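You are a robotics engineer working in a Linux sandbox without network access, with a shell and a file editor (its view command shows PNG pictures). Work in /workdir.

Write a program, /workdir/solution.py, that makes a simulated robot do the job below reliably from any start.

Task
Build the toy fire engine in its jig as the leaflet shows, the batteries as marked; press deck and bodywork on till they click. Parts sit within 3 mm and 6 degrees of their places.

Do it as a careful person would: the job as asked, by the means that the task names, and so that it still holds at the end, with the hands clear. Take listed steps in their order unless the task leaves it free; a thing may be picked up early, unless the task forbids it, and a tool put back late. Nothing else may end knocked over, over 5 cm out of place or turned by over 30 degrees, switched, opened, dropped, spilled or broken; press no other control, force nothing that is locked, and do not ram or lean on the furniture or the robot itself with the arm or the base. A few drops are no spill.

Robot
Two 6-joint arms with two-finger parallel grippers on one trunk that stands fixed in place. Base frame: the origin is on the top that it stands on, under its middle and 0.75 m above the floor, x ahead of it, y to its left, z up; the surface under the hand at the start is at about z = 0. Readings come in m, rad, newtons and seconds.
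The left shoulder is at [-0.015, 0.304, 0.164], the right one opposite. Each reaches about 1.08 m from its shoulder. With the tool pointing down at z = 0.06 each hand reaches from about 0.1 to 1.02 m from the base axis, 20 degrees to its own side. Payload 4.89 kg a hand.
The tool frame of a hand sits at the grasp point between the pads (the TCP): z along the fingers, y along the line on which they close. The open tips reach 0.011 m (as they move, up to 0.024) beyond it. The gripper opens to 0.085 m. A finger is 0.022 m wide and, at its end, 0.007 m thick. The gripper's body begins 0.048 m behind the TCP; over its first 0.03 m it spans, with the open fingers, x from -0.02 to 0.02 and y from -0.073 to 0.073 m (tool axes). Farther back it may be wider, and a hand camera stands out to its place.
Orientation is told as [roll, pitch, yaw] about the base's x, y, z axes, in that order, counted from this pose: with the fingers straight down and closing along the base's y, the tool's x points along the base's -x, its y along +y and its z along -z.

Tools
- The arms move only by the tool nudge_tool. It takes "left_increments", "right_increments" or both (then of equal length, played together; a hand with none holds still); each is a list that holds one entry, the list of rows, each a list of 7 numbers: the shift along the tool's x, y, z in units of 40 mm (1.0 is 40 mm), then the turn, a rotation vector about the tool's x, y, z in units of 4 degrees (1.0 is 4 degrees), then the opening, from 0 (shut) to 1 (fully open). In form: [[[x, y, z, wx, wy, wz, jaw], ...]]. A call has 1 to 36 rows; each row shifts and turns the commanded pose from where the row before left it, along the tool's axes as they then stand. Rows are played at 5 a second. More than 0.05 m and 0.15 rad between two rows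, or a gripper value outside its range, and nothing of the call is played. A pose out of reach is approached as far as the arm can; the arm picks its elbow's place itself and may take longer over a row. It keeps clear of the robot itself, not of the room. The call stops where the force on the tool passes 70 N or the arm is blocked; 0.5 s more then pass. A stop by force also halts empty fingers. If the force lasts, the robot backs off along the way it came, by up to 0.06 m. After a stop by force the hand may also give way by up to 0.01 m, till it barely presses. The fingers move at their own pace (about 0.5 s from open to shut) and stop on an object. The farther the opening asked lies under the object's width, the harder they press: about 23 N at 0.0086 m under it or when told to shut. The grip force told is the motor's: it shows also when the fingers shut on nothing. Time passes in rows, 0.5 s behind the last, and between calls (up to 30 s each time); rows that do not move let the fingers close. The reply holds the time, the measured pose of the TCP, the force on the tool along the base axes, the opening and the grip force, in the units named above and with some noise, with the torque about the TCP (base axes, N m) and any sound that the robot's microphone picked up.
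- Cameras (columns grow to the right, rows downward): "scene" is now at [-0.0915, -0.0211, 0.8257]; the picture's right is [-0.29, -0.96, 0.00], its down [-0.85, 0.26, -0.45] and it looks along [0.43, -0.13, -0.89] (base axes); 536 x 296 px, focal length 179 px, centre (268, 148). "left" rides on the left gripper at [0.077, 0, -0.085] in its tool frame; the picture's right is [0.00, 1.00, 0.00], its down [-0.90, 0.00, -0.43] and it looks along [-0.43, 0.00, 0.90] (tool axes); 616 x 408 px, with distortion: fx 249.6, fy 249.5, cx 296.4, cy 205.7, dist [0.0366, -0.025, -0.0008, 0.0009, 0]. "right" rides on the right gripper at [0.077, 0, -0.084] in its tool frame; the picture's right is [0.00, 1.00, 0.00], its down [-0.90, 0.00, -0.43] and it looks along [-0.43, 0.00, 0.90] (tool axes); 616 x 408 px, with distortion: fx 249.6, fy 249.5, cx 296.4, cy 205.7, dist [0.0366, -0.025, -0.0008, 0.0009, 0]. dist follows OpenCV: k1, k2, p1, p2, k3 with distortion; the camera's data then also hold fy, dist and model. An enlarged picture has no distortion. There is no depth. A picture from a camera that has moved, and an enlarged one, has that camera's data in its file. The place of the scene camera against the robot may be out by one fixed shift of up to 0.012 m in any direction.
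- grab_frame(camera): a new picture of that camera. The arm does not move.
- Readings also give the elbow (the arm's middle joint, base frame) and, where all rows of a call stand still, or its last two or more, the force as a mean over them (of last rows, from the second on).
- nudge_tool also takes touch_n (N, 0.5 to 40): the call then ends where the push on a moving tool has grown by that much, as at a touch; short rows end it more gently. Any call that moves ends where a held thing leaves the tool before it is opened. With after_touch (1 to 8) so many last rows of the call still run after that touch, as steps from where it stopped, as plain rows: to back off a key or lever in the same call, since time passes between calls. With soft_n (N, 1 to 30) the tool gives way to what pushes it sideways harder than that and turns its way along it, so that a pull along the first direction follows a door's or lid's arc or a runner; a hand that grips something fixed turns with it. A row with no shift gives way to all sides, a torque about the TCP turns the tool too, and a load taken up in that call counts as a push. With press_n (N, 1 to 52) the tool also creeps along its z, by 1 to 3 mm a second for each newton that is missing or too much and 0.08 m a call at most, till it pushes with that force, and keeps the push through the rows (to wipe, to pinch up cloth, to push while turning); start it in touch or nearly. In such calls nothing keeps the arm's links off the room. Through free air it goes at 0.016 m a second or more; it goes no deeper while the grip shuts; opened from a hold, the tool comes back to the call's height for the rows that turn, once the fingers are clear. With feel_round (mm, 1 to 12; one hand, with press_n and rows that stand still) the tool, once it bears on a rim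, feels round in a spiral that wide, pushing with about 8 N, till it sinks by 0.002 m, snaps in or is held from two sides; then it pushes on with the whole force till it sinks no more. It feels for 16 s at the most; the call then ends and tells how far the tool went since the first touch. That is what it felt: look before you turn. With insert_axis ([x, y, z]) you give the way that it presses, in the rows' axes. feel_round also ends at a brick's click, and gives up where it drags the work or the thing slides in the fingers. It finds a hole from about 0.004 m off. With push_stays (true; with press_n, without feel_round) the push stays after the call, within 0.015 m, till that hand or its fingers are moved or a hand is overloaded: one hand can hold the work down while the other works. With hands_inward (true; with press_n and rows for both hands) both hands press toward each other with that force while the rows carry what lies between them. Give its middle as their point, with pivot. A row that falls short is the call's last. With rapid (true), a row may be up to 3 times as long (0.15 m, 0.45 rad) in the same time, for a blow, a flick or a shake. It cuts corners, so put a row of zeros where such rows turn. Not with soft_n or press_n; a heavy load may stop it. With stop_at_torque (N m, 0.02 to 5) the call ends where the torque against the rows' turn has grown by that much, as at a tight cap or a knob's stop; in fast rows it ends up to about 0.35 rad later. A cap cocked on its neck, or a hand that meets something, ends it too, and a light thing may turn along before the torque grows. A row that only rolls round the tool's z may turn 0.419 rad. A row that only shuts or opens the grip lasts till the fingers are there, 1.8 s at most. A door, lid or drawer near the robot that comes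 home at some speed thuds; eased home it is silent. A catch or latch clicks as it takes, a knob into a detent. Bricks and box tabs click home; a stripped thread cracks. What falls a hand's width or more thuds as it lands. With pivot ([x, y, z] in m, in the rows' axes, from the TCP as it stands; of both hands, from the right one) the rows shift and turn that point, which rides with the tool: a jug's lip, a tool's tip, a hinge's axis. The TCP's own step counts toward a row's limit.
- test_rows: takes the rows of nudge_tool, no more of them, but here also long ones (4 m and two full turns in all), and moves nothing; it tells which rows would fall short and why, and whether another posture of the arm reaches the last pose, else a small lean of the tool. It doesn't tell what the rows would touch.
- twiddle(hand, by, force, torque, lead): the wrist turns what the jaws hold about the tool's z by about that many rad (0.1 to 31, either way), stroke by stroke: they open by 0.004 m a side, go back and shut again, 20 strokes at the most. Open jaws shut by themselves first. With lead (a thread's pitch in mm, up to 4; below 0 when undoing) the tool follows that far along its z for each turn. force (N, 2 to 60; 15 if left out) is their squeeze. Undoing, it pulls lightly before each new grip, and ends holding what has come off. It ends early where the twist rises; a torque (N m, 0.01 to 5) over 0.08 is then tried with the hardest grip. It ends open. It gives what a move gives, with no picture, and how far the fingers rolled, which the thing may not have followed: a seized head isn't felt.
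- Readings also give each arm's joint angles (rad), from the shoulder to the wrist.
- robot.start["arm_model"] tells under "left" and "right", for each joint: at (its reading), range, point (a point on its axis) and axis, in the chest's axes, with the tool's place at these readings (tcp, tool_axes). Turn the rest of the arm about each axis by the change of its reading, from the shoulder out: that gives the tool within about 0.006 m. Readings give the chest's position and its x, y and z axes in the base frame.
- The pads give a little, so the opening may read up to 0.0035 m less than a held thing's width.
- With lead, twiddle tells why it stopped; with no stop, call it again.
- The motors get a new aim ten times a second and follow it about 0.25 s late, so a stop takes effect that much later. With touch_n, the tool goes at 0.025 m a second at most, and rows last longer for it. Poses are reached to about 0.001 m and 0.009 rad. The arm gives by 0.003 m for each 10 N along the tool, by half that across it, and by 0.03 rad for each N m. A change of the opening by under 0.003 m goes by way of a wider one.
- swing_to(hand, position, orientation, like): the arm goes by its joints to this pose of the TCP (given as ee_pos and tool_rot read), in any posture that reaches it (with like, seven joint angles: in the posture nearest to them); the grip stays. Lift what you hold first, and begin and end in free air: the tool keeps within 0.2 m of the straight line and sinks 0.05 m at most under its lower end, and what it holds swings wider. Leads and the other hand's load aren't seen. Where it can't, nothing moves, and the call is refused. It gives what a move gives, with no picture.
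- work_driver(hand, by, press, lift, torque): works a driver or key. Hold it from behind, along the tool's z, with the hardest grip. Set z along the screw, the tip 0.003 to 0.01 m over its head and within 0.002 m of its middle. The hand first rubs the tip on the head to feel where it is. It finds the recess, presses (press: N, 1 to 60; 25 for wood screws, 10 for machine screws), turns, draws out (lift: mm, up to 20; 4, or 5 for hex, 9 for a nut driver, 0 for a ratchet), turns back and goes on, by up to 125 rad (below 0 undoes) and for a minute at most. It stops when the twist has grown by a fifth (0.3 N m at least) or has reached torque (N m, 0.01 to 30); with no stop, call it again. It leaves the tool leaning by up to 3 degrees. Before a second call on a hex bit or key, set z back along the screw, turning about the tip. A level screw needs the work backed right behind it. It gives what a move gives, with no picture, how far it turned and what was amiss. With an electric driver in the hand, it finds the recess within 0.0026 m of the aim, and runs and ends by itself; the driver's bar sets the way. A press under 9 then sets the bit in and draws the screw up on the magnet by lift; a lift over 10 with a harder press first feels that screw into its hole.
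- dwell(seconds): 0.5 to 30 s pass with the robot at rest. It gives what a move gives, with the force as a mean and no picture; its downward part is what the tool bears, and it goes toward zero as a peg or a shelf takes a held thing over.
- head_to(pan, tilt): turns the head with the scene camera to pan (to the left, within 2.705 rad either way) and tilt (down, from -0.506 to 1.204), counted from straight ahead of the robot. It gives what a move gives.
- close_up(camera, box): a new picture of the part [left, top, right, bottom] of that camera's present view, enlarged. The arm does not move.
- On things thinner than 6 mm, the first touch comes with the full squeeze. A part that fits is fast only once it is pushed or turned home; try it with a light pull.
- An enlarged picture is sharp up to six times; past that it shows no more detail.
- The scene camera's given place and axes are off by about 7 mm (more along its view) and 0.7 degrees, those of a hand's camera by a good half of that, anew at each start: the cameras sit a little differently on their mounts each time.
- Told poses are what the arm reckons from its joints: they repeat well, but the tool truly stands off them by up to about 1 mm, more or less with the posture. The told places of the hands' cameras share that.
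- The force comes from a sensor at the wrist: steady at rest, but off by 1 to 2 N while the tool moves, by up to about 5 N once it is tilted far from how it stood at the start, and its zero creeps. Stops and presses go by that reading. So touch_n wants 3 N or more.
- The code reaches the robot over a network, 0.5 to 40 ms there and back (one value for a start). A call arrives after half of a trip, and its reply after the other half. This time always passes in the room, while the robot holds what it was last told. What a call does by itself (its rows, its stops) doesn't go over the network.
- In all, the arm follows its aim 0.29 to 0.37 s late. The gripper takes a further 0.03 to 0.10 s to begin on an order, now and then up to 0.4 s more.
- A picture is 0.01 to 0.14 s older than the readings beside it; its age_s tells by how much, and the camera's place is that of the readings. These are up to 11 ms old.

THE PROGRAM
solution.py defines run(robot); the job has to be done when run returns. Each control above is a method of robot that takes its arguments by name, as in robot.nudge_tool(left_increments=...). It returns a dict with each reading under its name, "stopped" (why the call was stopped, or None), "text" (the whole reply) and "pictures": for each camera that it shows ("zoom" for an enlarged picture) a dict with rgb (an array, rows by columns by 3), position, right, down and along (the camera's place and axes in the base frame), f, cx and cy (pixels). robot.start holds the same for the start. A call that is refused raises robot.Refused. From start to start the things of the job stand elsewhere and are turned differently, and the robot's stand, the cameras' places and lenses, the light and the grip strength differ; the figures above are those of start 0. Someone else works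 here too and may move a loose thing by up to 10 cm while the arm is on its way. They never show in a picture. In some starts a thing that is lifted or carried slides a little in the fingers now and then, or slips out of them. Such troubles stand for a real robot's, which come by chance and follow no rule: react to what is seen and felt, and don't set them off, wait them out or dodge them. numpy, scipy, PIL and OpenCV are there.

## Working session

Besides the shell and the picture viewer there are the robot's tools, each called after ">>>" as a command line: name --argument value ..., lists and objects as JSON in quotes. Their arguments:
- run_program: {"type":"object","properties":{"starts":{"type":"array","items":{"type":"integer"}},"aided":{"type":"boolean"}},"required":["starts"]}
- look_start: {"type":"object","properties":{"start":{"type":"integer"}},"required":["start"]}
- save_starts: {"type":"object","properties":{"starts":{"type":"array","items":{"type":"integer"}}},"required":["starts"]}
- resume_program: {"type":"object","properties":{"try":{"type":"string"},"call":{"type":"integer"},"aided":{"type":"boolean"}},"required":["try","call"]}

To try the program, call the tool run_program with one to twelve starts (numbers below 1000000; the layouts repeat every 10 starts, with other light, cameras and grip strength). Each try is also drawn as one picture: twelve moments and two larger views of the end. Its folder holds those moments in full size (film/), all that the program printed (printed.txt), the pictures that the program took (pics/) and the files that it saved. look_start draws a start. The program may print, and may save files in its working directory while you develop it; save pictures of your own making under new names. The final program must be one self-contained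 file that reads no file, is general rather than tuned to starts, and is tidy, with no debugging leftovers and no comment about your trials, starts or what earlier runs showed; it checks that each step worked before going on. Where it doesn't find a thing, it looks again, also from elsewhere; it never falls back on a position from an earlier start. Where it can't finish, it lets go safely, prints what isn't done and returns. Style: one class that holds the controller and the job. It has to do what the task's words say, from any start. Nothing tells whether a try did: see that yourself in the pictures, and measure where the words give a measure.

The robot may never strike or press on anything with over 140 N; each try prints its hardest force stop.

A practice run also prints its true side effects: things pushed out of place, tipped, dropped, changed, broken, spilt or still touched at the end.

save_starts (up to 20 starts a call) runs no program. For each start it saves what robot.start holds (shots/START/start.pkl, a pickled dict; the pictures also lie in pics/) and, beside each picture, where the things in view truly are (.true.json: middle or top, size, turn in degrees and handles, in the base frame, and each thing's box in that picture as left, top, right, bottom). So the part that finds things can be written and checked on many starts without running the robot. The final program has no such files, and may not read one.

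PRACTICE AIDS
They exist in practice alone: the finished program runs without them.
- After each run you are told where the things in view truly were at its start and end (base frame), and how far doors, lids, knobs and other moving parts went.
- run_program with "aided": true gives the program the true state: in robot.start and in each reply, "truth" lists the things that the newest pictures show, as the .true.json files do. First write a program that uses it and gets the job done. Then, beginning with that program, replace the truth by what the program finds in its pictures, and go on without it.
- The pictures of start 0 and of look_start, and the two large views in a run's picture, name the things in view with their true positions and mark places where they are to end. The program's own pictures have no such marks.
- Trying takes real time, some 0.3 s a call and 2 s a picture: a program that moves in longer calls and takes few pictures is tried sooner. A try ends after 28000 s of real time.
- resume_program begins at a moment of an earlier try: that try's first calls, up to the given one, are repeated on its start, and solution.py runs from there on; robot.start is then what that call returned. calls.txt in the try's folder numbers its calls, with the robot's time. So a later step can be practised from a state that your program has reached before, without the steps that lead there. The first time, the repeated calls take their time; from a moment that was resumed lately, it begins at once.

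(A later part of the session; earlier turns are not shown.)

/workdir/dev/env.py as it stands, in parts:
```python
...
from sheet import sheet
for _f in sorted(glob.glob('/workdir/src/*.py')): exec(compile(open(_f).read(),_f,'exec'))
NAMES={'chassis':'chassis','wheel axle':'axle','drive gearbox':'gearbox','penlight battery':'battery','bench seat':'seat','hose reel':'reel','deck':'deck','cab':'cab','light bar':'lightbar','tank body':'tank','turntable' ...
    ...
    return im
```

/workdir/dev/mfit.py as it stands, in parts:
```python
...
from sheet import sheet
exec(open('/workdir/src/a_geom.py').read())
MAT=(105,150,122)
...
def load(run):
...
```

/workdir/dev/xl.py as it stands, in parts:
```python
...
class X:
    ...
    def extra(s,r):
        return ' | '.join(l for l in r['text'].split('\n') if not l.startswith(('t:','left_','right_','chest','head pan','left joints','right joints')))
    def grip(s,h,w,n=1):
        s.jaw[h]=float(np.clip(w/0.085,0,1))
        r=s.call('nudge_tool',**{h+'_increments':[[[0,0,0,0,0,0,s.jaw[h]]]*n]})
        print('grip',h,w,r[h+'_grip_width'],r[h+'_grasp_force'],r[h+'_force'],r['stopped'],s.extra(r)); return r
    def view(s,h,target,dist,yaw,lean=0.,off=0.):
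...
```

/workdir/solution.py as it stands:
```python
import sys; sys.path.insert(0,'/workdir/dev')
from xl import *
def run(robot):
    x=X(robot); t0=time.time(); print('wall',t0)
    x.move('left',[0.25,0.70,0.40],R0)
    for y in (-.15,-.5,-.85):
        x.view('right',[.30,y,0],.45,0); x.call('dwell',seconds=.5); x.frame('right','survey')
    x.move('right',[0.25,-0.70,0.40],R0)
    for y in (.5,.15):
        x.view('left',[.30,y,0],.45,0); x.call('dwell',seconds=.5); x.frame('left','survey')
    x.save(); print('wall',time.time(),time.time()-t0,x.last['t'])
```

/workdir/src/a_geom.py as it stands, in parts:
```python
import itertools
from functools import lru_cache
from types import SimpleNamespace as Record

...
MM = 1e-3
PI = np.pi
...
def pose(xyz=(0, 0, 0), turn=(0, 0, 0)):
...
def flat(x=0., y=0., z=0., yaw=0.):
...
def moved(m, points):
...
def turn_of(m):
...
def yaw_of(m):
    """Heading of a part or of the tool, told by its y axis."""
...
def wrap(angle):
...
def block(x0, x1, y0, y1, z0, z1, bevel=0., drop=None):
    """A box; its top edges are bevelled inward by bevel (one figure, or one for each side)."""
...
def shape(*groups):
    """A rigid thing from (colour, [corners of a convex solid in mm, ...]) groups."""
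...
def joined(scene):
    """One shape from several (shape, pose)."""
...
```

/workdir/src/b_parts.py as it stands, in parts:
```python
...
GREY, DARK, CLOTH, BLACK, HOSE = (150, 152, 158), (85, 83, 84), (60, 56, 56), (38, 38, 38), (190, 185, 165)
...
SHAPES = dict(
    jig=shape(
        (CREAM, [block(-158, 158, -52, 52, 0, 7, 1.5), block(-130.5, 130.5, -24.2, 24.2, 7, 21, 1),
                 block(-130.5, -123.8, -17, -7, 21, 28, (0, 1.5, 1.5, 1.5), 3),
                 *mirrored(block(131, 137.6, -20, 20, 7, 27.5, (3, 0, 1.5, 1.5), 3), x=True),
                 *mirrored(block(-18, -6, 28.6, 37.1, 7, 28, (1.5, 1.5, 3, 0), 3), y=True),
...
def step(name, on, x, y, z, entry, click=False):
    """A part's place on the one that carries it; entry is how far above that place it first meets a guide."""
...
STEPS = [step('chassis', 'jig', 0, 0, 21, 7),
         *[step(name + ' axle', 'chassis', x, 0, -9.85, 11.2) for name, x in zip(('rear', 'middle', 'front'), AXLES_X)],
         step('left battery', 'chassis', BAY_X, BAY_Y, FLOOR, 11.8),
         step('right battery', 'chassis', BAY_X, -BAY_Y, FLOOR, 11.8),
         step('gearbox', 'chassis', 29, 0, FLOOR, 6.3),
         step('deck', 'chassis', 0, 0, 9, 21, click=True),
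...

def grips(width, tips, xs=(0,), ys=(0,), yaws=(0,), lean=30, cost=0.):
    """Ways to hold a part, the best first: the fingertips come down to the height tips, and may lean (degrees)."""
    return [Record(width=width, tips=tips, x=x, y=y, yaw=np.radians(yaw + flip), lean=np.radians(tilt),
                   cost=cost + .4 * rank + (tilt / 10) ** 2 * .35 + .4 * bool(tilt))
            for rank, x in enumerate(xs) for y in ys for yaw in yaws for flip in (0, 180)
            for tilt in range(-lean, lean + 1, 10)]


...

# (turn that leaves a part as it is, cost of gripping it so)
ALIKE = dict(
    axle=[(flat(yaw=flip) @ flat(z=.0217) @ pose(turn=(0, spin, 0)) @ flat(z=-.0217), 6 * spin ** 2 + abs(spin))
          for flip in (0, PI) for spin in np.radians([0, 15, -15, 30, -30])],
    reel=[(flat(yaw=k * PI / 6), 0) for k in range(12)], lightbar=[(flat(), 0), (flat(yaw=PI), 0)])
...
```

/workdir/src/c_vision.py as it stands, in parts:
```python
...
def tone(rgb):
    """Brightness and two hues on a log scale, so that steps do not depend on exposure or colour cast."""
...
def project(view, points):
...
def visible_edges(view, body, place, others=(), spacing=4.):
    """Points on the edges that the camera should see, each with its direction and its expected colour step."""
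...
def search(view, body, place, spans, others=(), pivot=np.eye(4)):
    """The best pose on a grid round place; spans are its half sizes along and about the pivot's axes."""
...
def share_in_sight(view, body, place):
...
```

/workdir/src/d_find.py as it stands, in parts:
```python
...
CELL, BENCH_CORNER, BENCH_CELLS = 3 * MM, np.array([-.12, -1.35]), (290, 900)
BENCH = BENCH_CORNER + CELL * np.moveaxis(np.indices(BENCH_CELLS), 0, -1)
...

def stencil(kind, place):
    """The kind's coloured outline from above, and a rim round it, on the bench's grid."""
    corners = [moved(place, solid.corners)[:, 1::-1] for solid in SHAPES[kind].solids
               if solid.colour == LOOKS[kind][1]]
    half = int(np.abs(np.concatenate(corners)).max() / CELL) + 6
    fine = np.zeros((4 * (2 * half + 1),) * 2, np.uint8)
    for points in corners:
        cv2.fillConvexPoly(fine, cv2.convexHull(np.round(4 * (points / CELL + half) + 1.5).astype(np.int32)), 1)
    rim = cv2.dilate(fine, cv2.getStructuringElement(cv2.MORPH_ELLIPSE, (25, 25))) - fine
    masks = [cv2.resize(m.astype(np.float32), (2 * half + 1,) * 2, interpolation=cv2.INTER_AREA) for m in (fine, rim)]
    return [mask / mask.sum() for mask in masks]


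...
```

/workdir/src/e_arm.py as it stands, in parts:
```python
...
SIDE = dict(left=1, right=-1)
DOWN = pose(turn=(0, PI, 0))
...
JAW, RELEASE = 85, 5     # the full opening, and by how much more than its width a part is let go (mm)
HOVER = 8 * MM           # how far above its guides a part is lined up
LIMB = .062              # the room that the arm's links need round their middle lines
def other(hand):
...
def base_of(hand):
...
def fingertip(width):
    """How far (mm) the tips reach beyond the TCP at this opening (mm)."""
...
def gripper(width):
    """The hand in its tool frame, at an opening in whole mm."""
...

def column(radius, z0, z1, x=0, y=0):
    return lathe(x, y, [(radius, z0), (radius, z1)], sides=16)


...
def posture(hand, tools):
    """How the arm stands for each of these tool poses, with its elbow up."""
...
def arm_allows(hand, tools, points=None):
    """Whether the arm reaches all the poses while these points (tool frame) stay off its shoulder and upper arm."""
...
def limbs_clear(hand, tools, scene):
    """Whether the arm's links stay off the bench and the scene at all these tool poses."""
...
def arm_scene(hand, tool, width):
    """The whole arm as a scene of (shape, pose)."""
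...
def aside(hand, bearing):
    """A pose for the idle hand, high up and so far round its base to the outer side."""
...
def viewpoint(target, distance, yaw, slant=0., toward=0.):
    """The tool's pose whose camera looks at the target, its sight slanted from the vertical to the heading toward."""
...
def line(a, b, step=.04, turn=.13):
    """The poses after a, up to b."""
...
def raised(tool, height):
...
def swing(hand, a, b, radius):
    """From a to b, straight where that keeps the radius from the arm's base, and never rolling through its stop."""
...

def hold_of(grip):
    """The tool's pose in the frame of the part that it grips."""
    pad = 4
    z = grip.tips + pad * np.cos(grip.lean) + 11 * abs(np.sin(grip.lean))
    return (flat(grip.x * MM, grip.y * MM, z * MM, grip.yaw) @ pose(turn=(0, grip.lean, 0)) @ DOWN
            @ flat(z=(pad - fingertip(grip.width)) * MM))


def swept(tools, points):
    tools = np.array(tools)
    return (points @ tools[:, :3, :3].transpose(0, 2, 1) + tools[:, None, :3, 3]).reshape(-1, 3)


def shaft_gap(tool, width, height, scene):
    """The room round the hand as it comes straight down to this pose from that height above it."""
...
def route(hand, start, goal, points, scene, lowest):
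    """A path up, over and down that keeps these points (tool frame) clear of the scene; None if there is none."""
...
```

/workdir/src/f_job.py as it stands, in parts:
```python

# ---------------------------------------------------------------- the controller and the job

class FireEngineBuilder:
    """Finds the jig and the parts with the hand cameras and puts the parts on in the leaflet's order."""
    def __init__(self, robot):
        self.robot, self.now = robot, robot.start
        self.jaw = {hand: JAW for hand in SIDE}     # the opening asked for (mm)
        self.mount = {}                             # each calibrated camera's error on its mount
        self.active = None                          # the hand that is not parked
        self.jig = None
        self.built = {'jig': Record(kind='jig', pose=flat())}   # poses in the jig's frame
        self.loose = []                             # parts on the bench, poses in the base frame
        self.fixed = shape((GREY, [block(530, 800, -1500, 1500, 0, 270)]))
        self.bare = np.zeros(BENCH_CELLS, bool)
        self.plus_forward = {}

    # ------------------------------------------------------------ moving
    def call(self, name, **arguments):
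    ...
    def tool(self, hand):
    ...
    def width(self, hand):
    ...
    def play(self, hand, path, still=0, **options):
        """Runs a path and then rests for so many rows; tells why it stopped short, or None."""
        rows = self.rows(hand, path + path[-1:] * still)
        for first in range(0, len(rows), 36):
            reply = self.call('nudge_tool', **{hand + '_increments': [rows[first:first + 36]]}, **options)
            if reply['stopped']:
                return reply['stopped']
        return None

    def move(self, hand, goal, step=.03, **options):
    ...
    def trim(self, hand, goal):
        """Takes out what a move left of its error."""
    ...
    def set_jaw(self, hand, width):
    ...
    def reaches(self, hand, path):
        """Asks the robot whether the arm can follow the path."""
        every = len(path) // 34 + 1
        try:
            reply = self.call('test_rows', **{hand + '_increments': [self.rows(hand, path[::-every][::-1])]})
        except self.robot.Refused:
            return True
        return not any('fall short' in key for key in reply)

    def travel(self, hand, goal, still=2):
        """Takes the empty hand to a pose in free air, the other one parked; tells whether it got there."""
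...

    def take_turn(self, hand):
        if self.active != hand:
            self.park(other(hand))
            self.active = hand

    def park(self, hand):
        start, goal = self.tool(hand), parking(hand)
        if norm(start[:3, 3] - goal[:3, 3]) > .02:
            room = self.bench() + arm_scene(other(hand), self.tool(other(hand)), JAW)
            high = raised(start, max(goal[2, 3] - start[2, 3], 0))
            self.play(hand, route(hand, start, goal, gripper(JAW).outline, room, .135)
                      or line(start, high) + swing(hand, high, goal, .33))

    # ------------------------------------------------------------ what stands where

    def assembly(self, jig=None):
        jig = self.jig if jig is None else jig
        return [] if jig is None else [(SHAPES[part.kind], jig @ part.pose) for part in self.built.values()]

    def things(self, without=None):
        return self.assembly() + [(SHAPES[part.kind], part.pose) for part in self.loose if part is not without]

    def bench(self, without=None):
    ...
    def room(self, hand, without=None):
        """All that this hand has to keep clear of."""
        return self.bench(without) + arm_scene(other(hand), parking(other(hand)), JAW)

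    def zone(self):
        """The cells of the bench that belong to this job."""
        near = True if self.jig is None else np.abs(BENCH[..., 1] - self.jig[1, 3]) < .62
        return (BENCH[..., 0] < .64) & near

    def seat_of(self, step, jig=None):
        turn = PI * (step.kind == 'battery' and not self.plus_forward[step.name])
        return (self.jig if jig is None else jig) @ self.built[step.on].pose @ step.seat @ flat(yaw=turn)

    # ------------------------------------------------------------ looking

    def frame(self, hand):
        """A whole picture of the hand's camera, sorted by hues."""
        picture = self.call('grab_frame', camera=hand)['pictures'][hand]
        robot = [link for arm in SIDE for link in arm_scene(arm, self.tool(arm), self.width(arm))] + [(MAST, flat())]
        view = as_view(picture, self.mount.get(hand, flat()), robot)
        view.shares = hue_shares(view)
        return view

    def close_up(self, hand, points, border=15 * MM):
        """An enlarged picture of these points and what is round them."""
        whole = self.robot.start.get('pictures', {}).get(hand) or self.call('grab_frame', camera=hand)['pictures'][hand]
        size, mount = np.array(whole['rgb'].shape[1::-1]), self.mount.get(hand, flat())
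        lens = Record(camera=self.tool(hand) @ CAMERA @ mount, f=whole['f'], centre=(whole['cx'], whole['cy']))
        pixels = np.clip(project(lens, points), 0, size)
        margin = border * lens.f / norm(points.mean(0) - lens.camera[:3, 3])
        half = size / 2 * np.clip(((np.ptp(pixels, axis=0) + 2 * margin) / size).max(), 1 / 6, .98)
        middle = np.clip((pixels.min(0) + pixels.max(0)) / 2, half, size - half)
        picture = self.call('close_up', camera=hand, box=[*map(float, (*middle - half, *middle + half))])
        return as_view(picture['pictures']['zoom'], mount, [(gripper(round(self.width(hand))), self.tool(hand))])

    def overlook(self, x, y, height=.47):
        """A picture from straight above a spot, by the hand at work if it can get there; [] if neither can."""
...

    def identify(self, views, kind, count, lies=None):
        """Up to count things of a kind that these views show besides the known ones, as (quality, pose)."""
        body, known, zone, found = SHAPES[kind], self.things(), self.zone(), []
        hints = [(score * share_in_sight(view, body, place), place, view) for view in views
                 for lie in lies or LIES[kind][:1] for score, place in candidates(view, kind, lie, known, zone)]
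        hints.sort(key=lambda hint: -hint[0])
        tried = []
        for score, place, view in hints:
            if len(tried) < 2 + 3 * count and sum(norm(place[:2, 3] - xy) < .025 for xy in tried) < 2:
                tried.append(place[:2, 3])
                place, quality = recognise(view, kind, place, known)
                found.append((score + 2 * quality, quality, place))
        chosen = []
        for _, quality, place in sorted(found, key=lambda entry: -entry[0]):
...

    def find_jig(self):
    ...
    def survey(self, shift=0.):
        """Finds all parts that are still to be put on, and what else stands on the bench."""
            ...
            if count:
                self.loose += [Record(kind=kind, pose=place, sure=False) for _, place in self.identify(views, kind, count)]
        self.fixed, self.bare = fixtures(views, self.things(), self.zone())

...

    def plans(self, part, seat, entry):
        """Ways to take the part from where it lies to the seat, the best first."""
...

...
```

```bash
cd /workdir && python - <<'E'
p='/workdir/src/b_parts.py'; s=open(p).read()
i=s.index('def grips('); j=s.index('# (turn that leaves')
s=s[:i]+s[j:]
open(p,'w').write(s)

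p='/workdir/src/e_arm.py'; s=open(p).read()
i=s.index('def hold_of(grip)'); j=s.index('def swept(')
s=s[:i]+s[j:]
k=s.index('def column(')
s=s[:k]+'''def grips(width, tips, xs=(0,), ys=(0,), yaws=(0,), lean=50, cost=0.):
    """Ways to hold a part, the best first, as the tool's pose in its frame. The fingertips come down to the
    height tips (mm), and the hand may lean (degrees)."""
    def hold(x, y, yaw, tilt):
        z = tips + PAD * np.cos(tilt) + 11 * abs(np.sin(tilt))
        return flat(x * MM, y * MM, z * MM, yaw) @ pose(turn=(0, tilt, 0)) @ DOWN @ flat(z=(PAD - fingertip(width)) * MM)

    return [Record(width=width, lean=abs(tilt), hold=hold(x, y, *np.radians([yaw + flip, tilt])),
                   cost=cost + .4 * rank + (tilt / 10) ** 2 * .35 + .4 * bool(tilt))
            for rank, x in enumerate(xs) for y in ys for yaw in yaws for flip in (0, 180)
            for tilt in range(-lean, lean + 1, 10)]


GRIPS = dict(
    chassis=grips(56, 1.5, xs=(8, 28, 46)), axle=grips(14, 34, ys=(36, -36), lean=0), battery=grips(14, 5.3, lean=10),
    gearbox=grips(25.6, 8, xs=(-5, -25, 8)), deck=grips(56, 3, xs=(5, 28, 50)), reel=grips(26, 1.5, yaws=(90,)),
    seat=grips(40, 1.5) + grips(22, 1.5, yaws=(90,), cost=1), tank=grips(56, 20, xs=(0, 25, -20)), cab=grips(56, 26),
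    turntable=grips(38, 1.5, yaws=(0,)) + grips(38, 1.5, yaws=(45, 90, 135), cost=.4),
    lightbar=grips(14, 1.5, yaws=(90,)) + grips(44, 1.5, cost=.3), ladder=grips(26, 1.5, xs=(-40, -64, -15, 10)))


'''+s[k:]
s=s.replace("HOVER = 8 * MM ","PAD = 4                  # how far behind the fingertips a part is held (mm)\nHOVER = 8 * MM ")
open(p,'w').write(s)

p='/workdir/src/a_geom.py'; s=open(p).read()
s=s.replace("import itertools\n","import itertools\nfrom copy import copy\n")
open(p,'w').write(s)

p='/workdir/src/f_job.py'; s=open(p).read()
s=s.replace('''        self.plus_forward = {}
''','''        self.plus_forward = {}                      # how the battery bays are marked
        self.step = STEPS[0]
        self.lens = robot.start.get('pictures')
''')
i=s.index('    def take_turn'); j=s.index('    # ------------------------------------------------------------ what stands where')
s=s[:i]+'''    def take_turn(self, hand):
        """Gets the other hand out of the way."""
        idle = other(hand)
        start, goal = self.tool(idle), self.parking(idle)
        if norm(start[:3, 3] - goal[:3, 3]) > .02:
            room = self.bench() + arm_scene(hand, self.tool(hand), JAW)
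            high = raised(start, max(goal[2, 3] - start[2, 3], 0))
            self.play(idle, route(idle, start, goal, gripper(JAW).outline, room, .135)
                      or line(start, high) + swing(idle, high, goal, .33))
        self.active = hand

    def parking(self, hand):
        """Behind the bench, unless this step leaves the engine in the way of the shoulder as it turns."""
        if self.jig is None:
            return aside(hand, 1.2)
        engine = self.assembly() + [(SHAPES[self.step.kind], self.seat_of(self.step))]
        free = limbs_clear(hand, [aside(hand, bearing) for bearing in np.arange(.3, 2.4, .1)], engine)
        return aside(hand, 2.4 if free else .35)

'''+s[j:]
s=s.replace("arm_scene(other(hand), parking(other(hand)), JAW)","arm_scene(other(hand), self.parking(other(hand)), JAW)")
s=s.replace("not self.plus_forward[step.name])","not self.plus_forward.get(step.name))")
s=s.replace("""        whole = self.robot.start.get('pictures', {}).get(hand) or self.call('grab_frame', camera=hand)['pictures'][hand]
""","""        whole = self.lens[hand]
""")
s=s.replace("Record(kind=kind, pose=place, sure=False)","Record(kind=kind, pose=place, sure=False, barred=[])")
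s=s.replace('''    # ------------------------------------------------------------ looking
''','''    def at_turn(self, step):
        """A copy of the builder that sees the bench as it will be when this step comes."""
        later, index = copy(self), STEPS.index(step)
        later.built, later.step = dict(self.built), step
        for earlier in STEPS[:index]:
            later.built.setdefault(earlier.name, Record(kind=earlier.kind, pose=later.seat_of(earlier, flat())))
        later.loose = [part for part in self.loose if any(part.kind == rest.kind for rest in STEPS[index:])]
        return later

    # ------------------------------------------------------------ looking
''')
i=s.index('    def plans(self')
s=s[:i]+'''    def takes(self, part, lean):
        """The grips, leaning by so many degrees at most, with which an arm reaches the part as it lies."""
        top, found = moved(part.pose, SHAPES[part.kind].corners)[:, 2].max(), []
        for hand, (alike, cost), grip in itertools.product(SIDE, ALIKE.get(part.kind, [(flat(), 0)]), GRIPS[part.kind]):
            take = part.pose @ alike @ grip.hold
            lowest = moved(take, gripper(round(grip.width)).corners)[:, 2].min()
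            rise = max(.07, top + .025) - lowest
            if grip.lean <= lean and lowest > .7 * MM and arm_allows(hand, [take, raised(take, rise)]):
                cost += grip.cost + 1.5 * (hand != self.active) + 1.5 * (hand not in self.mount)
                cost += 3 * sum(hand == used and norm(take - tool) < .12 for used, tool in part.barred)
                found += [Record(part=part, hand=hand, alike=alike, hold=grip.hold, width=grip.width, rise=rise,
                                 opening=grip.width + spare, cost=cost + extra, room=None)
                          for spare, extra in ((16, 0), (7, .6))]
        return found

    def plan(self, takes, goal, entry):
        """The best of these grips for taking the part to the goal, or None."""
        ranked, best, dead_ends = [], None, []
        for plan in takes:
            put = goal @ plan.hold
            tools = np.array([take_of(plan), put, raised(put, entry + .03)])
            if plan.room != 0 and arm_allows(plan.hand, tools):
                arm = posture(plan.hand, tools)
                ranked.append((plan.cost + .15 * abs(arm.roll[0] - arm.roll[1]) + .1 * np.abs(arm.roll[:2]).sum()
                               + 10 * max(arm.span.max() - .72, 0) + 20 * max(.19 - arm.span.min(), 0), plan))
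        for cost, plan in sorted(ranked, key=lambda entry: entry[0]):
            if best and cost >= best.cost:
                break
            if any(plan.hand == dead.hand and plan.hold is dead.hold and plan.alike is dead.alike for dead in dead_ends):
                continue
            plan.room = self.pick_room(plan) if plan.room is None else plan.room
            cost += (6 * MM - plan.room) / (3 * MM)
            if plan.room and not (best and cost >= best.cost):
                if self.carry_path(plan, take_of(plan), goal, entry):
                    best = Record(**dict(vars(plan), cost=cost, goal=goal, entry=entry))
                else:
                    dead_ends.append(plan)
        return best

    def pick_room(self, plan):
        """The least room that the hand has while it comes down on the part and shuts; 0 where it is too little."""
        take, room = take_of(plan), self.room(plan.hand, plan.part)
        tools = [take, raised(take, plan.rise)]
        if (not arm_allows(plan.hand, tools, gripper(round(plan.opening)).outline)
                or not limbs_clear(plan.hand, tools, room)
                or shaft_gap(take, plan.opening, .03, [(SHAPES[plan.part.kind], plan.part.pose)]) < 2 * MM):
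            return 0
        least = min(shaft_gap(take, plan.opening, plan.rise, room), shaft_gap(take, plan.width, .03, room))
        return least if least > 1.2 * MM else 0

    def carry_path(self, plan, start, goal, entry):
        """The way of the held part from the tool's pose start to above the goal; None if it or the goal is tight."""
        put, room = goal @ plan.hold, self.room(plan.hand, plan.part)
        points = np.concatenate([gripper(round(plan.width)).outline,
                                 moved(inv(plan.hold), SHAPES[plan.part.kind].outline)])
        if (arm_allows(plan.hand, [start, put], points) and limbs_clear(plan.hand, [put], room)
                and shaft_gap(put, plan.width + RELEASE, entry + .03, room) > .4 * MM):
            return route(plan.hand, start, raised(put, entry + HOVER), points, room, .035)
        return None

    def direct_plan(self, part):
        """The best way of the part to its place in the present step, or None."""
        return self.plan(self.takes(part, 30), self.seat_of(self.step), self.step.entry)

    def free_spots(self, part):
        """Poses on bare mat with room all round for the part, those that suit the arm nearest to the jig first."""
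        free = self.bare & self.zone() & (BENCH[..., 0] > .06) & (BENCH[..., 0] < .5)
        free = (free | footprint([(SHAPES[part.kind], part.pose)])) & ~footprint(self.bench(part))
        base = min(map(base_of, SIDE), key=lambda base: norm(base - self.jig[:3, 3]))
        body, spots = SHAPES[part.kind], []
        for yaw in np.arange(12) * PI / 6:
            outline = np.round(moved(flat(yaw=yaw), body.corners)[:, 1::-1] / CELL).astype(np.int32)
            half = np.abs(outline).max() + 10
            kernel = cv2.fillConvexPoly(np.zeros((2 * half + 1,) * 2, np.uint8), cv2.convexHull(outline + half), 1)
            kernel = cv2.dilate(kernel, cv2.getStructuringElement(cv2.MORPH_ELLIPSE, (19, 19)))
            taken = cv2.filter2D((~free).astype(np.float32), -1, kernel.astype(np.float32))
            for xy in BENCH[::8, ::8][taken[::8, ::8] < .5]:
                spots.append((4 * max(abs(norm(xy - base[:2]) - .38) - .07, 0) + norm(xy - part.pose[:2, 3])
                              + .05 * abs(wrap(yaw - yaw_of(part.pose))), flat(*xy, 0, yaw)))
        return [spot for _, spot in sorted(spots, key=lambda entry: entry[0])]

    def relay_plan(self, part, step):
        """A way to set the part down on a spot from which it can go straight to its place in that step, or None."""
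        takes = self.takes(part, 50)
        for plan in takes:
            plan.room = self.pick_room(plan)
        later, tried = self.at_turn(step), []
        later.loose = [rest for rest in later.loose if rest is not part]
        for spot in self.free_spots(part) if any(plan.room for plan in takes) else ():
            if len(tried) < 25 and all(norm(spot[:2, 3] - old[:2, 3]) > .07 or norm(spot - old) > 1.2 for old in tried):
                tried.append(spot)
                onward = later.direct_plan(Record(kind=part.kind, pose=spot, barred=[]))
                plan = onward and self.plan(takes, spot, 0)
                if plan:
                    return plan
        return None
'''
s=s.replace('''# ---------------------------------------------------------------- the controller and the job
''','''def take_of(plan):
    """The tool's pose at which a plan grips its part."""
    return plan.part.pose @ plan.alike @ plan.hold


# ---------------------------------------------------------------- the controller and the job
''')
open(p,'w').write(s)

p='/workdir/src/d_find.py'; s=open(p).read()
s=s.replace('''def stencil(kind, place):''','''def footprint(scene):
    """The cells of the bench that a scene of (shape, pose) covers."""
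    mask = np.zeros(BENCH_CELLS, np.uint8)
    for body, place in scene:
        for solid in body.solids:
            cells = (moved(place, solid.corners)[:, :2] - BENCH_CORNER)[:, ::-1] / CELL
            cv2.fillConvexPoly(mask, cv2.convexHull(np.round(cells).astype(np.int32)), 1)
    return mask > 0


def stencil(kind, place):''')
open(p,'w').write(s)
E
cat > dev/w.py <<'E'
exec(open('/workdir/dev/env.py').read())
def world(L):
    fx,bare,tr,jig=pickle.load(open(f'/workdir/dev/world{L}.pkl','rb'))
    b=FireEngineBuilder(Record(start={})); b.jig=flat(*jig[:2,3],0,yaw_of(jig)); b.bare=bare
    b.fixed=shape((GREY,[s.corners/MM for s in fx.solids if abs(s.corners[:,2].max()-.045)>1e-4]))
    for (k,_,_),W in tr.items():
        if not any(p.kind==k and norm(p.pose[:2,3]-W[:2,3])<.01 for p in b.loose): b.loose.append(Record(kind=k,pose=W,barred=[],sure=True))
    b.active='right' if jig[1,3]<0 else 'left'; b.mount={b.active:flat()}; b.plus_forward={'left battery':True,'right battery':False}
    b.bare=cv2.morphologyEx((b.bare|footprint(b.things())).astype(np.uint8),cv2.MORPH_CLOSE,np.ones((9,9)))>0
    return b
def tag(pl):
    lean=np.degrees(np.arccos(-take_of(pl)[2,2]))
    return f"{pl.hand[0].upper()}{pl.cost:.1f}"+(f"/{lean:.0f}d" if lean>1 else '')+(f"/g{pl.room/MM:.0f}" if pl.room<.005 else '')
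def simulate(b):
    out=[]; ok=True
    def relay(p,st):
        pl=b.relay_plan(p,st)
        if pl: out.append(f"[{p.kind[:3]}>{tag(pl)}]"); p.pose=pl.goal; b.active=pl.hand; b.mount[pl.hand]=flat()
        else: out.append(f"[{p.kind[:3]}>none]")
        return pl
    for p in b.loose:
        st=[s for s in STEPS if s.kind==p.kind][0]
        if not b.at_turn(st).direct_plan(p): relay(p,st)
    for st in STEPS:
        b.step=st; P=[p for p in b.loose if p.kind==st.kind]
        opts=[pl for p in P for pl in [b.direct_plan(p)] if pl]
        if not opts:
            for p in P:
                if relay(p,st): opts=[pl for pl in [b.direct_plan(p)] if pl]; break
        if opts:
            pl=min(opts,key=lambda o:o.cost); p=pl.part; b.active=pl.hand; b.mount[pl.hand]=flat(); out.append(st.kind[:3]+':'+tag(pl))
        else: p=P[0]; out.append(f"{st.kind[:3]}:NONE{np.round(p.pose[:2,3],2)}"); ok=False
        b.loose=[q for q in b.loose if q is not p]; b.built[st.name]=Record(kind=st.kind,pose=b.seat_of(st,flat()))
    return ok,' '.join(out)
E
cat > dev/s4.py <<'E'
exec(open('/workdir/dev/w.py').read())
for L in map(int,sys.argv[1:] or range(10)):
    t0=time.time(); r=simulate(world(L)); print(L,'%.0fs'%(time.time()-t0),*r,flush=True)
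E
export OMP_NUM_THREADS=1 OPENBLAS_NUM_THREADS=1; (timeout 550 python dev/s4.py 0 1 2 3 4 > dev/o1.txt 2>&1 & timeout 550 python dev/s4.py 5 6 7 8 9 > dev/o2.txt 2>&1; wait); cat dev/o1.txt dev/o2.txt
```

```text
0 7s True [dec>R3.1/20d] cha:R0.9 axl:R0.2 axl:R0.3 axl:R0.2 bat:R0.4 bat:R0.4 gea:L3.3 dec:R2.3 ree:R0.1 ree:R0.1 sea:R0.6 tan:R0.6 cab:R0.6 tur:R0.4 lig:R0.3 lad:R0.4
1 14s True [lig>L4.4/10d] cha:L0.2 axl:L0.1 axl:L0.4 axl:R2.0 bat:R0.4 bat:R0.4 gea:R1.0 dec:R0.9 ree:R0.2 ree:R5.8/30d/g2 sea:R0.6 tan:R0.6 cab:R0.8 tur:R0.5 lig:R0.2 lad:R0.4
2 5s True cha:R0.8/10d axl:R0.2 axl:R0.4 axl:R1.0/15d bat:R0.6 bat:R1.7/10d gea:R0.7 dec:R0.7 ree:R0.4 ree:R0.9/10d sea:R1.7 tan:R0.2 cab:R0.1 tur:R1.0/g5 lig:R0.3 lad:R0.1
3 12s True [ree>L10.8/50d/g4] cha:L3.2/20d axl:L0.2 axl:L0.2 axl:L1.3/15d bat:L0.3 bat:L0.5 gea:L0.2 dec:L2.0/20d ree:L0.1 ree:L1.2/10d sea:L1.9/10d tan:L0.2 cab:R3.5 tur:R0.8 lig:R0.5 lad:R0.2
4 5s True cha:R0.9 axl:R0.3 axl:R0.4 axl:R0.3 bat:R0.4 bat:R0.4 gea:R0.8 dec:R0.6 ree:R0.1 ree:R2.9/10d/g1 sea:R0.7 tan:R1.5/10d cab:R0.5 tur:R0.4 lig:R0.2 lad:R0.4
5 7s False [cha>none] [cha>none] cha:NONE[0.21 0.34] axl:L0.3 axl:L0.3 axl:L0.4 bat:L0.3 bat:L0.5 gea:L3.8/20d dec:L0.6 ree:L0.1 ree:L0.3 sea:L0.5 tan:L0.2 cab:L2.0/20d tur:L1.2/10d lig:L0.5 lad:L0.2
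6 17s True [lad>R11.8/50d/g4] cha:R1.0 axl:R0.2 axl:R0.3 axl:R0.3 bat:R0.5 bat:R0.4 gea:R2.9/g1 dec:R0.9 ree:R0.1 ree:R3.2/20d/g2 sea:R0.5 tan:R0.7 cab:R2.2/20d tur:R0.4 lig:R0.2 lad:R1.5/10d
7 9s False [sea>R3.4/20d/g3] [dec>R0.9/10d] cha:R2.3/20d axl:R0.3 axl:R0.3 axl:R0.2 bat:R1.6/10d [bat>none] bat:NONE[ 0.45 -0.45] gea:R1.4/10d dec:R1.7/10d ree:R0.2 ree:R1.8/10d sea:R0.3 tan:R1.3/10d cab:R0.5 tur:R0.8 lig:R0.3 lad:R0.9
8 11s True [lad>R6.6/40d] cha:R0.9 axl:R0.2 axl:R0.3 axl:R0.3 bat:R0.5 bat:R0.3 gea:R1.6 dec:R1.5/10d ree:R0.1 ree:R0.1 sea:L5.8/10d tan:R2.0 cab:R0.2 tur:R0.3 lig:R2.0/10d/g5 lad:R1.3/10d
9 6s True [cha>R2.3/20d] cha:R0.8 axl:R0.4 axl:R0.4 axl:R0.6 bat:R0.7 bat:R1.6/10d gea:R0.3 dec:R0.1 ree:R0.4 ree:R1.9/20d sea:R1.5/10d tan:R0.1 cab:R0.7 tur:R0.5 lig:R0.3 lad:R0.6
```

```bash
cd /workdir && cat > src/g_do.py <<'E'

    # ------------------------------------------------------------ handling

    def look_at(self, hand, part):
        """Measures a loose part and its near neighbours closely; tells whether it is where it was thought to be."""
        body = SHAPES[part.kind]
        view = self.close_up(hand, moved(part.pose, body.corners), 25 * MM)
        place, quality = recognise(view, part.kind, part.pose, self.things(part), all_ways=not part.sure)
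        if quality < .36:
            return False
        part.pose, part.sure = place, True
        for near in self.loose:
            if near is not part and share_in_sight(view, SHAPES[near.kind], near.pose) > .6:
                place, quality = recognise(view, near.kind, near.pose, self.things(near), 4 * MM, False)
                near.pose = place if quality > .45 else near.pose
        return True

    def find_again(self, part):
        """Looks for a part round where it was, and then all over the bench."""
        self.loose = [rest for rest in self.loose if rest is not part]
        found = self.identify(self.overlook(*part.pose[:2, 3], .36), part.kind, 1)
        if found:
            self.loose.append(Record(kind=part.kind, pose=found[0][1], sure=False, barred=part.barred))
        else:
            self.survey()

    def holds(self, plan):
        return abs(self.width(plan.hand) - plan.width) < 4.5 and self.now[plan.hand + '_grasp_force'] > 5

    def let_go(self, plan, height):
        self.set_jaw(plan.hand, plan.width + RELEASE)
        self.move(plan.hand, raised(self.tool(plan.hand), height), still=1)

    def pick(self, plan):
        """Takes hold of the plan's part; False where that failed or has to be planned anew."""
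        hand, part, expected = plan.hand, plan.part, take_of(plan)
        calibrated = self.calibrate(hand)
        self.jaw[hand] = plan.opening
        if not (calibrated and self.travel(hand, raised(expected, plan.rise))):
            part.barred.append((hand, expected))
            return False
        if not self.look_at(hand, part):
            self.find_again(part)
            return False
        take = take_of(plan)
        if norm(turn_of(inv(expected) @ take)) > .3 or not self.pick_room(plan):
            return False
        top = moved(part.pose, SHAPES[part.kind].corners)[:, 2].max()
        tips = moved(take, gripper(round(plan.opening)).corners)[:, 2].min()
        above = line(self.tool(hand), raised(take, plan.rise - .01)) + [raised(take, top + .01 - tips)]
        if self.reaches(hand, above + [take]):
            self.play(hand, above)
            self.move(hand, take, touch_n=4)
            if self.tool(hand)[2, 3] - take[2, 3] < 2.5 * MM:
                self.trim(hand, take)
                self.set_jaw(hand, plan.width - 10)
                if self.holds(plan):
                    return True
                self.set_jaw(hand, plan.opening)
            self.move(hand, raised(self.tool(hand), plan.rise))
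        part.barred.append((hand, take))
        return False

    def carry(self, plan):
        """Takes the held part to above its goal; tells whether it is still in the hand there."""
        path = self.carry_path(plan, self.tool(plan.hand), plan.goal, plan.entry)
        if not (path and self.reaches(plan.hand, path)):
            plan.part.barred.append((plan.hand, take_of(plan)))
            self.let_go(plan, plan.rise)
            return False
        self.play(plan.hand, path, still=2)
        if self.holds(plan):
            return True
        plan.part.pose = flat(*self.tool(plan.hand)[:2, 3])
        self.find_again(plan.part)
        return False

    def line_up(self, plan):
        """Measures the held part and the engine in one picture; gives the tool's pose at which the part sits."""
        hand, body, step = plan.hand, SHAPES[plan.part.kind], self.step
        held, pads = self.tool(hand) @ inv(plan.hold), plan.hold @ flat(z=(fingertip(plan.width) - PAD) * MM)
        view = self.close_up(hand, np.concatenate([moved(place, body.corners) for place in (held, plan.goal)]), 25 * MM)
        held = search(view, body, held, (6 * MM, 0, 6 * MM, 0, .1, 0), self.assembly(), pads)
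        held, quality = fit(view, body, held, (3 * MM, .5 * MM, 3 * MM, .01, .1, .01), self.assembly(), pads)
        if quality > .25:
            plan.hold = inv(held) @ self.tool(hand)
        jig, quality = fit(view, joined(self.assembly(flat())), self.jig, (1.5 * MM, 1.5 * MM, .5 * MM, 0, 0, .005),
                           [(body, held)])
        return self.seat_of(step, jig if quality > .25 else None) @ plan.hold

    def set_in(self, plan):
        hand, step = plan.hand, self.step
        put = self.line_up(plan)
        self.move(hand, raised(put, step.entry + 2.5 * MM), still=1)
        self.trim(hand, raised(put, step.entry + 2.5 * MM))
        self.move(hand, raised(put, -3 * MM), touch_n=5, step=.01)
        self.note('down', put)
        if step.click or self.tool(hand)[2, 3] - put[2, 3] > 1.5 * MM:
            self.move(hand, raised(put, -15 * MM), touch_n=30 if step.click else 12, step=.005)
            self.note('pressed', put)
        self.let_go(plan, step.entry + .035)
        return True

    def note(self, what, put):
        pass

    def check(self, hand):
        """Measures how the step's part sits, and tells whether that is right."""
        step, body = self.step, SHAPES[self.step.kind]
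        view = self.close_up(hand, moved(self.seat_of(step), body.corners), 25 * MM)
        jig, _ = fit(view, joined(self.assembly(flat())), self.jig, (1.5 * MM, 1.5 * MM, .5 * MM, 0, 0, .005),
                     [(body, self.seat_of(step))])
        seat = self.seat_of(step, jig)
        place, quality = fit(view, body, seat, (3 * MM, 3 * MM, 3 * MM, .05, .05, .05), self.assembly(jig))
        error = inv(seat) @ place
        print(step.name, 'error', np.round(error[:3, 3] / MM, 1), np.round(np.degrees(turn_of(error)), 1), round(quality, 2))
        self.built[step.name] = Record(kind=step.kind, pose=self.seat_of(step, flat()))
        return True

    def read_marks(self, hand):
        """Reads which end of each battery bay bears the plus."""
        chassis = self.jig @ self.built['chassis'].pose
        bays = moved(chassis, block(BAY_X - 28, BAY_X + 28, -26, 26, 0, 16) * MM)
        toward = np.arctan2(*(bays.mean(0) - base_of(hand))[1::-1])
        for slant, yaw in itertools.product((0, .25, -.25, .5), yaw_of(self.tool(hand)) + np.array([0, PI / 2, -PI / 2])):
            goal = viewpoint(bays.mean(0), .2, yaw, slant, toward)
            if not (arm_allows(hand, [goal]) and self.travel(hand, goal)):
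                continue
            view = self.close_up(hand, bays)
            place, _ = fit(view, SHAPES['chassis'], chassis, (2 * MM, 2 * MM, MM, 0, 0, .01), self.assembly()[:1])

            def brightness(x, y, across):
                spots = [(x, y + side * across, FLOOR) for side in (1, -1)]
                pixels = project(view, moved(place, np.array(spots) * MM))
                return np.mean([cv2.getRectSubPix(view.tone[..., 0].copy(), (3, 3), tuple(at)) for at in pixels])

            lead = {name: (brightness(BAY_X + MARK_X, y, 3) - brightness(BAY_X - MARK_X, y, 3))
                    for name, y in (('left battery', BAY_Y), ('right battery', -BAY_Y))}
            print('marks', lead)
            if min(map(abs, lead.values())) > .3:
                self.plus_forward = {name: value > 0 for name, value in lead.items()}
                return True
        return False

    # ------------------------------------------------------------ the job

    def relay(self, part, step):
        """Moves a part to a spot from which it can be put on; tells whether there was a way to try."""
        plan = self.relay_plan(part, step)
        if plan and self.pick(plan) and self.carry(plan):
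            self.move(plan.hand, raised(plan.goal @ plan.hold, -6 * MM), touch_n=4)
            self.let_go(plan, plan.rise)
            part.pose, part.barred = plan.goal, []
        return plan is not None

    def prepare(self):
        """Lays out anew, while the jig is empty, the parts that could not go straight to their places."""
        for step in {step.kind: step for step in STEPS[::-1]}.values():
            for _ in range(4):
                later = self.at_turn(step)
                awkward = [part for part in self.loose if part.kind == step.kind and not later.direct_plan(part)]
                if not any(self.relay(part, step) for part in awkward):
                    break

    def put_on(self, step):
        self.step = step
        if step.kind == 'battery' and not self.plus_forward and not self.read_marks(self.active):
            return False
        for _ in range(6):
            parts = [part for part in self.loose if part.kind == step.kind]
            plans = [plan for plan in map(self.direct_plan, parts) if plan]
            if plans:
                plan = min(plans, key=lambda plan: plan.cost)
                if self.pick(plan) and self.carry(plan):
                    self.loose = [part for part in self.loose if part is not plan.part]
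                    if self.set_in(plan) and self.check(plan.hand):
                        return True
            elif not any(self.relay(part, step) for part in parts):
                self.survey()
        return False

    def build(self):
        if self.find_jig():
            self.survey()
            self.prepare()
            all(self.put_on(step) for step in STEPS)
        missing = [step.name for step in STEPS if step.name not in self.built]
        print('Not put on: ' + ', '.join(missing) if missing else 'The fire engine is built.')


def run(robot):
    FireEngineBuilder(robot).build()
E
cat > dev/harness.py <<'E'
# practice harness: logs calls, draws fits, keeps states for resume_program
import sys,pickle,time,os,traceback,glob as _glob
LOG=open('log.txt','w')
def log(*a): print(*a,file=LOG,flush=True)
def say(*a): log(*a); print(*a)
def r1(v,n=1): return np.round(np.asarray(v,float),n).tolist()
def ptxt(m): return f"({m[0,3]/MM:.1f},{m[1,3]/MM:.1f},{m[2,3]/MM:.1f} y{np.degrees(yaw_of(m)):.1f})"
NAME={id(v):k for k,v in SHAPES.items()}
CUR=Record(n=0,b=None,depth=0)
def overlay(view,body,place,others,col):
    if not hasattr(view,'no'): return
    if getattr(view,'im',None) is None: view.im=(255*(view.rgb/255.)**.7).astype(np.uint8)
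    e=visible_edges(view,body,place,others,4)
    for a in np.round(project(view,moved(place,e.points))).astype(int): view.im[a[1],a[0]]=col
    cv2.imwrite(f'fit_{view.no:03d}.png',view.im[...,::-1])
_fit,_recognise=fit,recognise
def fit(view,body,place,spread,others=(),pivot=np.eye(4),**k):
    new,q=_fit(view,body,place,spread,others,pivot,**k)
    if not CUR.depth:
        d=inv(place@pivot)@new@pivot
        log('   fit',getattr(view,'no','-'),NAME.get(id(body),'engine'),'d',r1(d[:3,3]/MM),r1(np.degrees(turn_of(d))),'q %.2f'%q)
        overlay(view,body,new,others,(255,0,255) if id(body) in NAME else (0,255,255))
    return new,q
def recognise(view,kind,place,others=(),*a,**k):
    CUR.depth+=1; new,q=_recognise(view,kind,place,others,*a,**k); CUR.depth-=1
    if CUR.b.verbose: log('   rec',getattr(view,'no','-'),kind,ptxt(place),'->',ptxt(new),'q %.2f'%q); overlay(view,SHAPES[kind],new,others,(255,0,255))
    return new,q
class Dev(FireEngineBuilder):
    verbose=True
    def __init__(s,robot): super().__init__(robot); CUR.b=s; s.t0=time.time()
    def call(s,name,**k):
        CUR.n+=1; r=super().call(name,**k)
        hand='left' if 'left_increments' in k else 'right' if 'right_increments' in k else k.get('camera') or k.get('hand') or s.active or 'right'
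        extra=' | '.join(l for l in r['text'].split('\n') if l and not l.startswith(('t:','left_','right_','chest','head pan','left joints','right joints')))
        if name=='test_rows':
            if 'in reach' not in extra: log(CUR.n,name,extra[:300])
        elif name in('close_up','grab_frame'):
            log(CUR.n,name,hand); pickle.dump(dict(pic=list(r['pictures'].values())[0],mount=s.mount.get(hand),tool=s.tool(hand) if hand in SIDE else None,width=s.width(hand) if hand in SIDE else 0,hand=hand,truth=r.get('truth'),jig=s.jig,built=s.built,loose=s.loose,step=s.step.name,now={a:b for a,b in s.now.items() if a!='pictures'}),open(f'pic_{CUR.n:03d}.pkl','wb'))
        else:
            rows=k.get(hand+'_increments',[[]])[0]; opt={a:(r1(b,2) if a=='insert_axis' else b) for a,b in k.items() if 'increments' not in a}
            log(CUR.n,'t%.1f'%r['t'],name[:5],hand[0],len(rows),opt or '',ptxt(s.tool(hand)),'F',r1(r[hand+'_force']),'w%.1f'%s.width(hand),'g%.0f'%r[hand+'_grasp_force'],extra[:260].replace('the force on the tool changed by as much as was asked; the commanded pose now lies on the row\'s line, as far along as the tool got','TOUCH'))
        return r
    def close_up(s,*a,**k): v=super().close_up(*a,**k); v.no=CUR.n; return v
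    def frame(s,*a,**k): v=super().frame(*a,**k); v.no=CUR.n; return v
    def identify(s,views,kind,*a,**k):
        s.verbose=False; f=super().identify(views,kind,*a,**k); s.verbose=True
        log('  identify',kind,[(round(q,2),ptxt(p)) for q,p in f]); return f
    def calibrate(s,hand):
        new=hand not in s.mount; ok=super().calibrate(hand)
        if new: log('  calibrate',hand,ok,*((r1(s.mount[hand][:3,3]/MM),r1(np.degrees(turn_of(s.mount[hand])),2),ptxt(s.jig)) if ok else ()))
        return ok
    def note(s,what,put):
        d=s.tool(s.active)[:3,3]-put[:3,3]; log('  NOTE',s.step.name,what,r1(d/MM),'F',r1(s.now[s.active+'_force']))
    def pick(s,plan):
        log(f"  PICK {plan.part.kind} {plan.hand} cost {plan.cost:.1f} lean {np.degrees(np.arccos(min(1,-take_of(plan)[2,2]))):.0f} room {plan.room/MM:.1f} at {ptxt(plan.part.pose)} goal {ptxt(plan.goal)}")
        ok=super().pick(plan)
        if not ok: say('pick failed',plan.part.kind,CUR.n)
        return ok
    def carry(s,plan):
        ok=super().carry(plan)
        if not ok: say('carry failed',plan.part.kind,CUR.n)
        return ok
    def keep(s):
        d={k:v for k,v in vars(s).items() if k not in('robot','now')}
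        pickle.dump(d,open(f'state_{CUR.n:03d}.pkl','wb'))
    def put_on(s,step):
        if step.name in s.built: return True
        log(f'== {step.name} (call {CUR.n}, t {s.now["t"]:.0f}, wall {time.time()-s.t0:.0f})'); s.keep()
        if STOP_AT==step.name: return False
        return super().put_on(step)
    def prepare(s):
        log(f'== prepare (call {CUR.n}, t {s.now["t"]:.0f}, wall {time.time()-s.t0:.0f})'); s.keep(); super().prepare()
def run(robot):
    b=Dev(robot)
    try:
        if RESUME:
            vars(b).update(pickle.load(open(RESUME,'rb'))); b.t0=time.time(); CUR.n=int(RESUME[-7:-4]); b.step=[s for s in STEPS if s.name==b.step.name][0]
            exec(AFTER,globals(),dict(b=b))
        else: b.build()
    except Exception: say(traceback.format_exc())
    say('calls',CUR.n,'t',b.now['t'],'wall %.0f'%(time.time()-b.t0))
E
cat > dev/mk.py <<'E'
"""mk.py final | dev [resume=FILE] [stop=STEP] [after=CODE]"""
import sys,glob
src=''.join(open(f).read() for f in sorted(glob.glob('/workdir/src/*.py')))
if sys.argv[1]=='dev':
    o=dict(a.split('=',1) for a in sys.argv[2:]); r=o.get('resume')
    after=o.get('after','all(b.put_on(s) for s in STEPS)')
    if after.endswith('.py'): after=open(after).read()
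    src+=f"\n\nRESUME={('/workdir/'+r) if r else None!r}\nSTOP_AT={o.get('stop')!r}\nAFTER={after!r}\n"+open('/workdir/dev/harness.py').read()
compile(src,'solution.py','exec'); open('/workdir/solution.py','w').write(src); print(len(src.splitlines()),'lines')
E
python dev/mk.py dev "stop=left reel"
```

```text
1442 lines
```

>>> run_program --starts '[2,4]' --aided true

```text
start 2: the program ran to its end; ended at 241 s after 175 calls; force stops 0; side effects: none; picture: runs/009_start2/film.png
truly, at the start (base frame, m): chassis middle [0.112, -0.178, 0.015], turned 42.0 degrees; wheel axle middle [0.372, -0.437, 0.022], turned -143.0 degrees; wheel axle middle [0.153, -0.598, 0.022], turned 172.0 degrees; wheel axle middle [0.486, -0.217, 0.022], turned -164.0 degrees; drive gearbox middle [0.419, -0.566, 0.011], turned 105.0 degrees; penlight battery middle [0.468, -0.415, 0.012], turned -8.0 degrees; penlight battery middle [0.462, -0.461, 0.012], turned -8.0 degrees; hose reel middle [0.454, -0.314, 0.01], turned -12.0 degrees; hose reel middle [0.487, -0.838, 0.01], turned 109.0 degrees; deck middle [0.107, -0.958, 0.018], turned 85.0 degrees; cab middle [0.352, -0.983, 0.029], turned -103.0 degrees; light bar middle [0.489, -0.621, 0.008], turned 113.0 degrees; tank body middle [0.274, -0.823, 0.029], turned -123.0 degrees; turntable middle [0.353, -0.685, 0.012], turned 16.0 degrees; ladder middle [0.414, -0.833, 0.006], turned -97.0 degrees; carton of shafts middle [0.655, 0.06, 0.045], turned -93.0 degrees
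truly, at the end (base frame, m): wheel axle middle [0.275, -0.538, 0.034], turned 90.0 degrees; wheel axle middle [0.275, -0.68, 0.034], turned 90.0 degrees; wheel axle middle [0.275, -0.466, 0.034], turned 90.0 degrees; penlight battery middle [0.289, -0.506, 0.04], turned -90.0 degrees; penlight battery middle [0.261, -0.504, 0.039], turned 90.0 degrees; bench seat middle [0.483, -0.734, 0.017], turned 84.0 degrees; hose reel middle [0.454, -0.314, 0.01], turned -12.0 degrees; deck middle [0.275, -0.584, 0.054], turned -90.0 degrees; cab middle [0.352, -0.983, 0.029], turned -103.0 degrees; light bar middle [0.489, -0.621, 0.008], turned 113.0 degrees; turntable middle [0.353, -0.685, 0.012], turned 16.0 degrees; battery rest middle [0.465, -0.438, 0.004], turned -99.0 degrees; leaflet middle [0.629, -0.58, 0.133], turned -90.0 degrees; wheel rest middle [0.365, -0.245, 0.005], turned -90.0 degrees
chassis error [ 0.5 -0.1 -1.3] [ 0.  -0.1 -0.1] 0.5
rear axle error [ 0.2 -0.5 -1.3] [0.  0.8 0.6] 0.7
middle axle error [ 0.7 -0.1 -0.7] [-0.1 -0.2  0.1] 0.71
front axle error [-0.9  0.1  0.4] [-0.3 -1.  -0.4] 0.69
marks {'left battery': np.float32(0.32634974), 'right battery': np.float32(-0.8177142)}
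left battery error [ 0.6 -1.3  2.5] [0.2 1.2 0.2] 0.37
right battery error [ 1.1 -0.2  0.9] [-0.   1.3  2.3] 0.5
gearbox error [ 0.6  0.6 -1.9] [-0.3  0.1 -0.2] 0.24
deck error [1.6 0.4 6.4] [ 0.5 -1.   0. ] 0.54
Not put on: left reel, right reel, seat, tank, cab, turntable, lightbar, ladder
calls 175 t 241.1 wall 244

start 4: the program ran to its end; ended at 226 s after 122 calls; force stops 0; side effects: none; picture: runs/009_start4/film.png
truly, at the start (base frame, m): chassis middle [0.179, 0.112, 0.015], turned 78.0 degrees; wheel axle middle [0.259, 0.176, 0.022], turned -12.0 degrees; wheel axle middle [0.453, 0.227, 0.022], turned -55.0 degrees; wheel axle middle [0.374, -0.092, 0.022], turned 177.0 degrees; drive gearbox middle [0.16, -0.119, 0.011], turned 85.0 degrees; penlight battery middle [0.46, -0.107, 0.012], turned -6.0 degrees; penlight battery middle [0.455, -0.153, 0.012], turned -6.0 degrees; bench seat middle [0.468, -0.616, 0.017], turned 167.0 degrees; hose reel middle [0.21, -0.262, 0.01], turned -176.0 degrees; hose reel middle [0.46, 0.018, 0.01], turned 165.0 degrees; deck middle [0.354, -0.63, 0.018], turned -84.0 degrees; cab middle [0.413, -0.356, 0.029], turned 37.0 degrees; light bar middle [0.384, -0.273, 0.008], turned -99.0 degrees; tank body middle [0.086, -0.622, 0.029], turned 111.0 degrees; turntable middle [0.446, -0.713, 0.012], turned -110.0 degrees; ladder middle [0.488, -0.383, 0.006], turned -90.0 degrees
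truly, at the end (base frame, m): chassis middle [0.179, 0.112, 0.015], turned 78.0 degrees; wheel axle middle [0.259, 0.176, 0.022], turned -12.0 degrees; wheel axle middle [0.453, 0.227, 0.022], turned -55.0 degrees; wheel axle middle [0.374, -0.092, 0.022], turned 177.0 degrees; drive gearbox middle [0.16, -0.119, 0.011], turned 85.0 degrees; penlight battery middle [0.46, -0.107, 0.012], turned -6.0 degrees; penlight battery middle [0.455, -0.153, 0.012], turned -6.0 degrees; bench seat middle [0.468, -0.616, 0.017], turned 167.0 degrees; hose reel middle [0.21, -0.262, 0.01], turned -176.0 degrees; hose reel middle [0.46, 0.018, 0.01], turned 165.0 degrees; deck middle [0.354, -0.63, 0.018], turned -84.0 degrees; cab middle [0.413, -0.356, 0.029], turned 37.0 degrees; light bar middle [0.384, -0.273, 0.008], turned -99.0 degrees; tank body middle [0.086, -0.622, 0.029], turned 111.0 degrees; turntable middle [0.446, -0.713, 0.012], turned -110.0 degrees; ladder middle [0.488, -0.383, 0.006], turned -90.0 degrees
Not put on: chassis, rear axle, middle axle, front axle, left battery, right battery, gearbox, deck, left reel, right reel, seat, tank, cab, turntable, lightbar, ladder
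calls 122 t 225.6 wall 281
```

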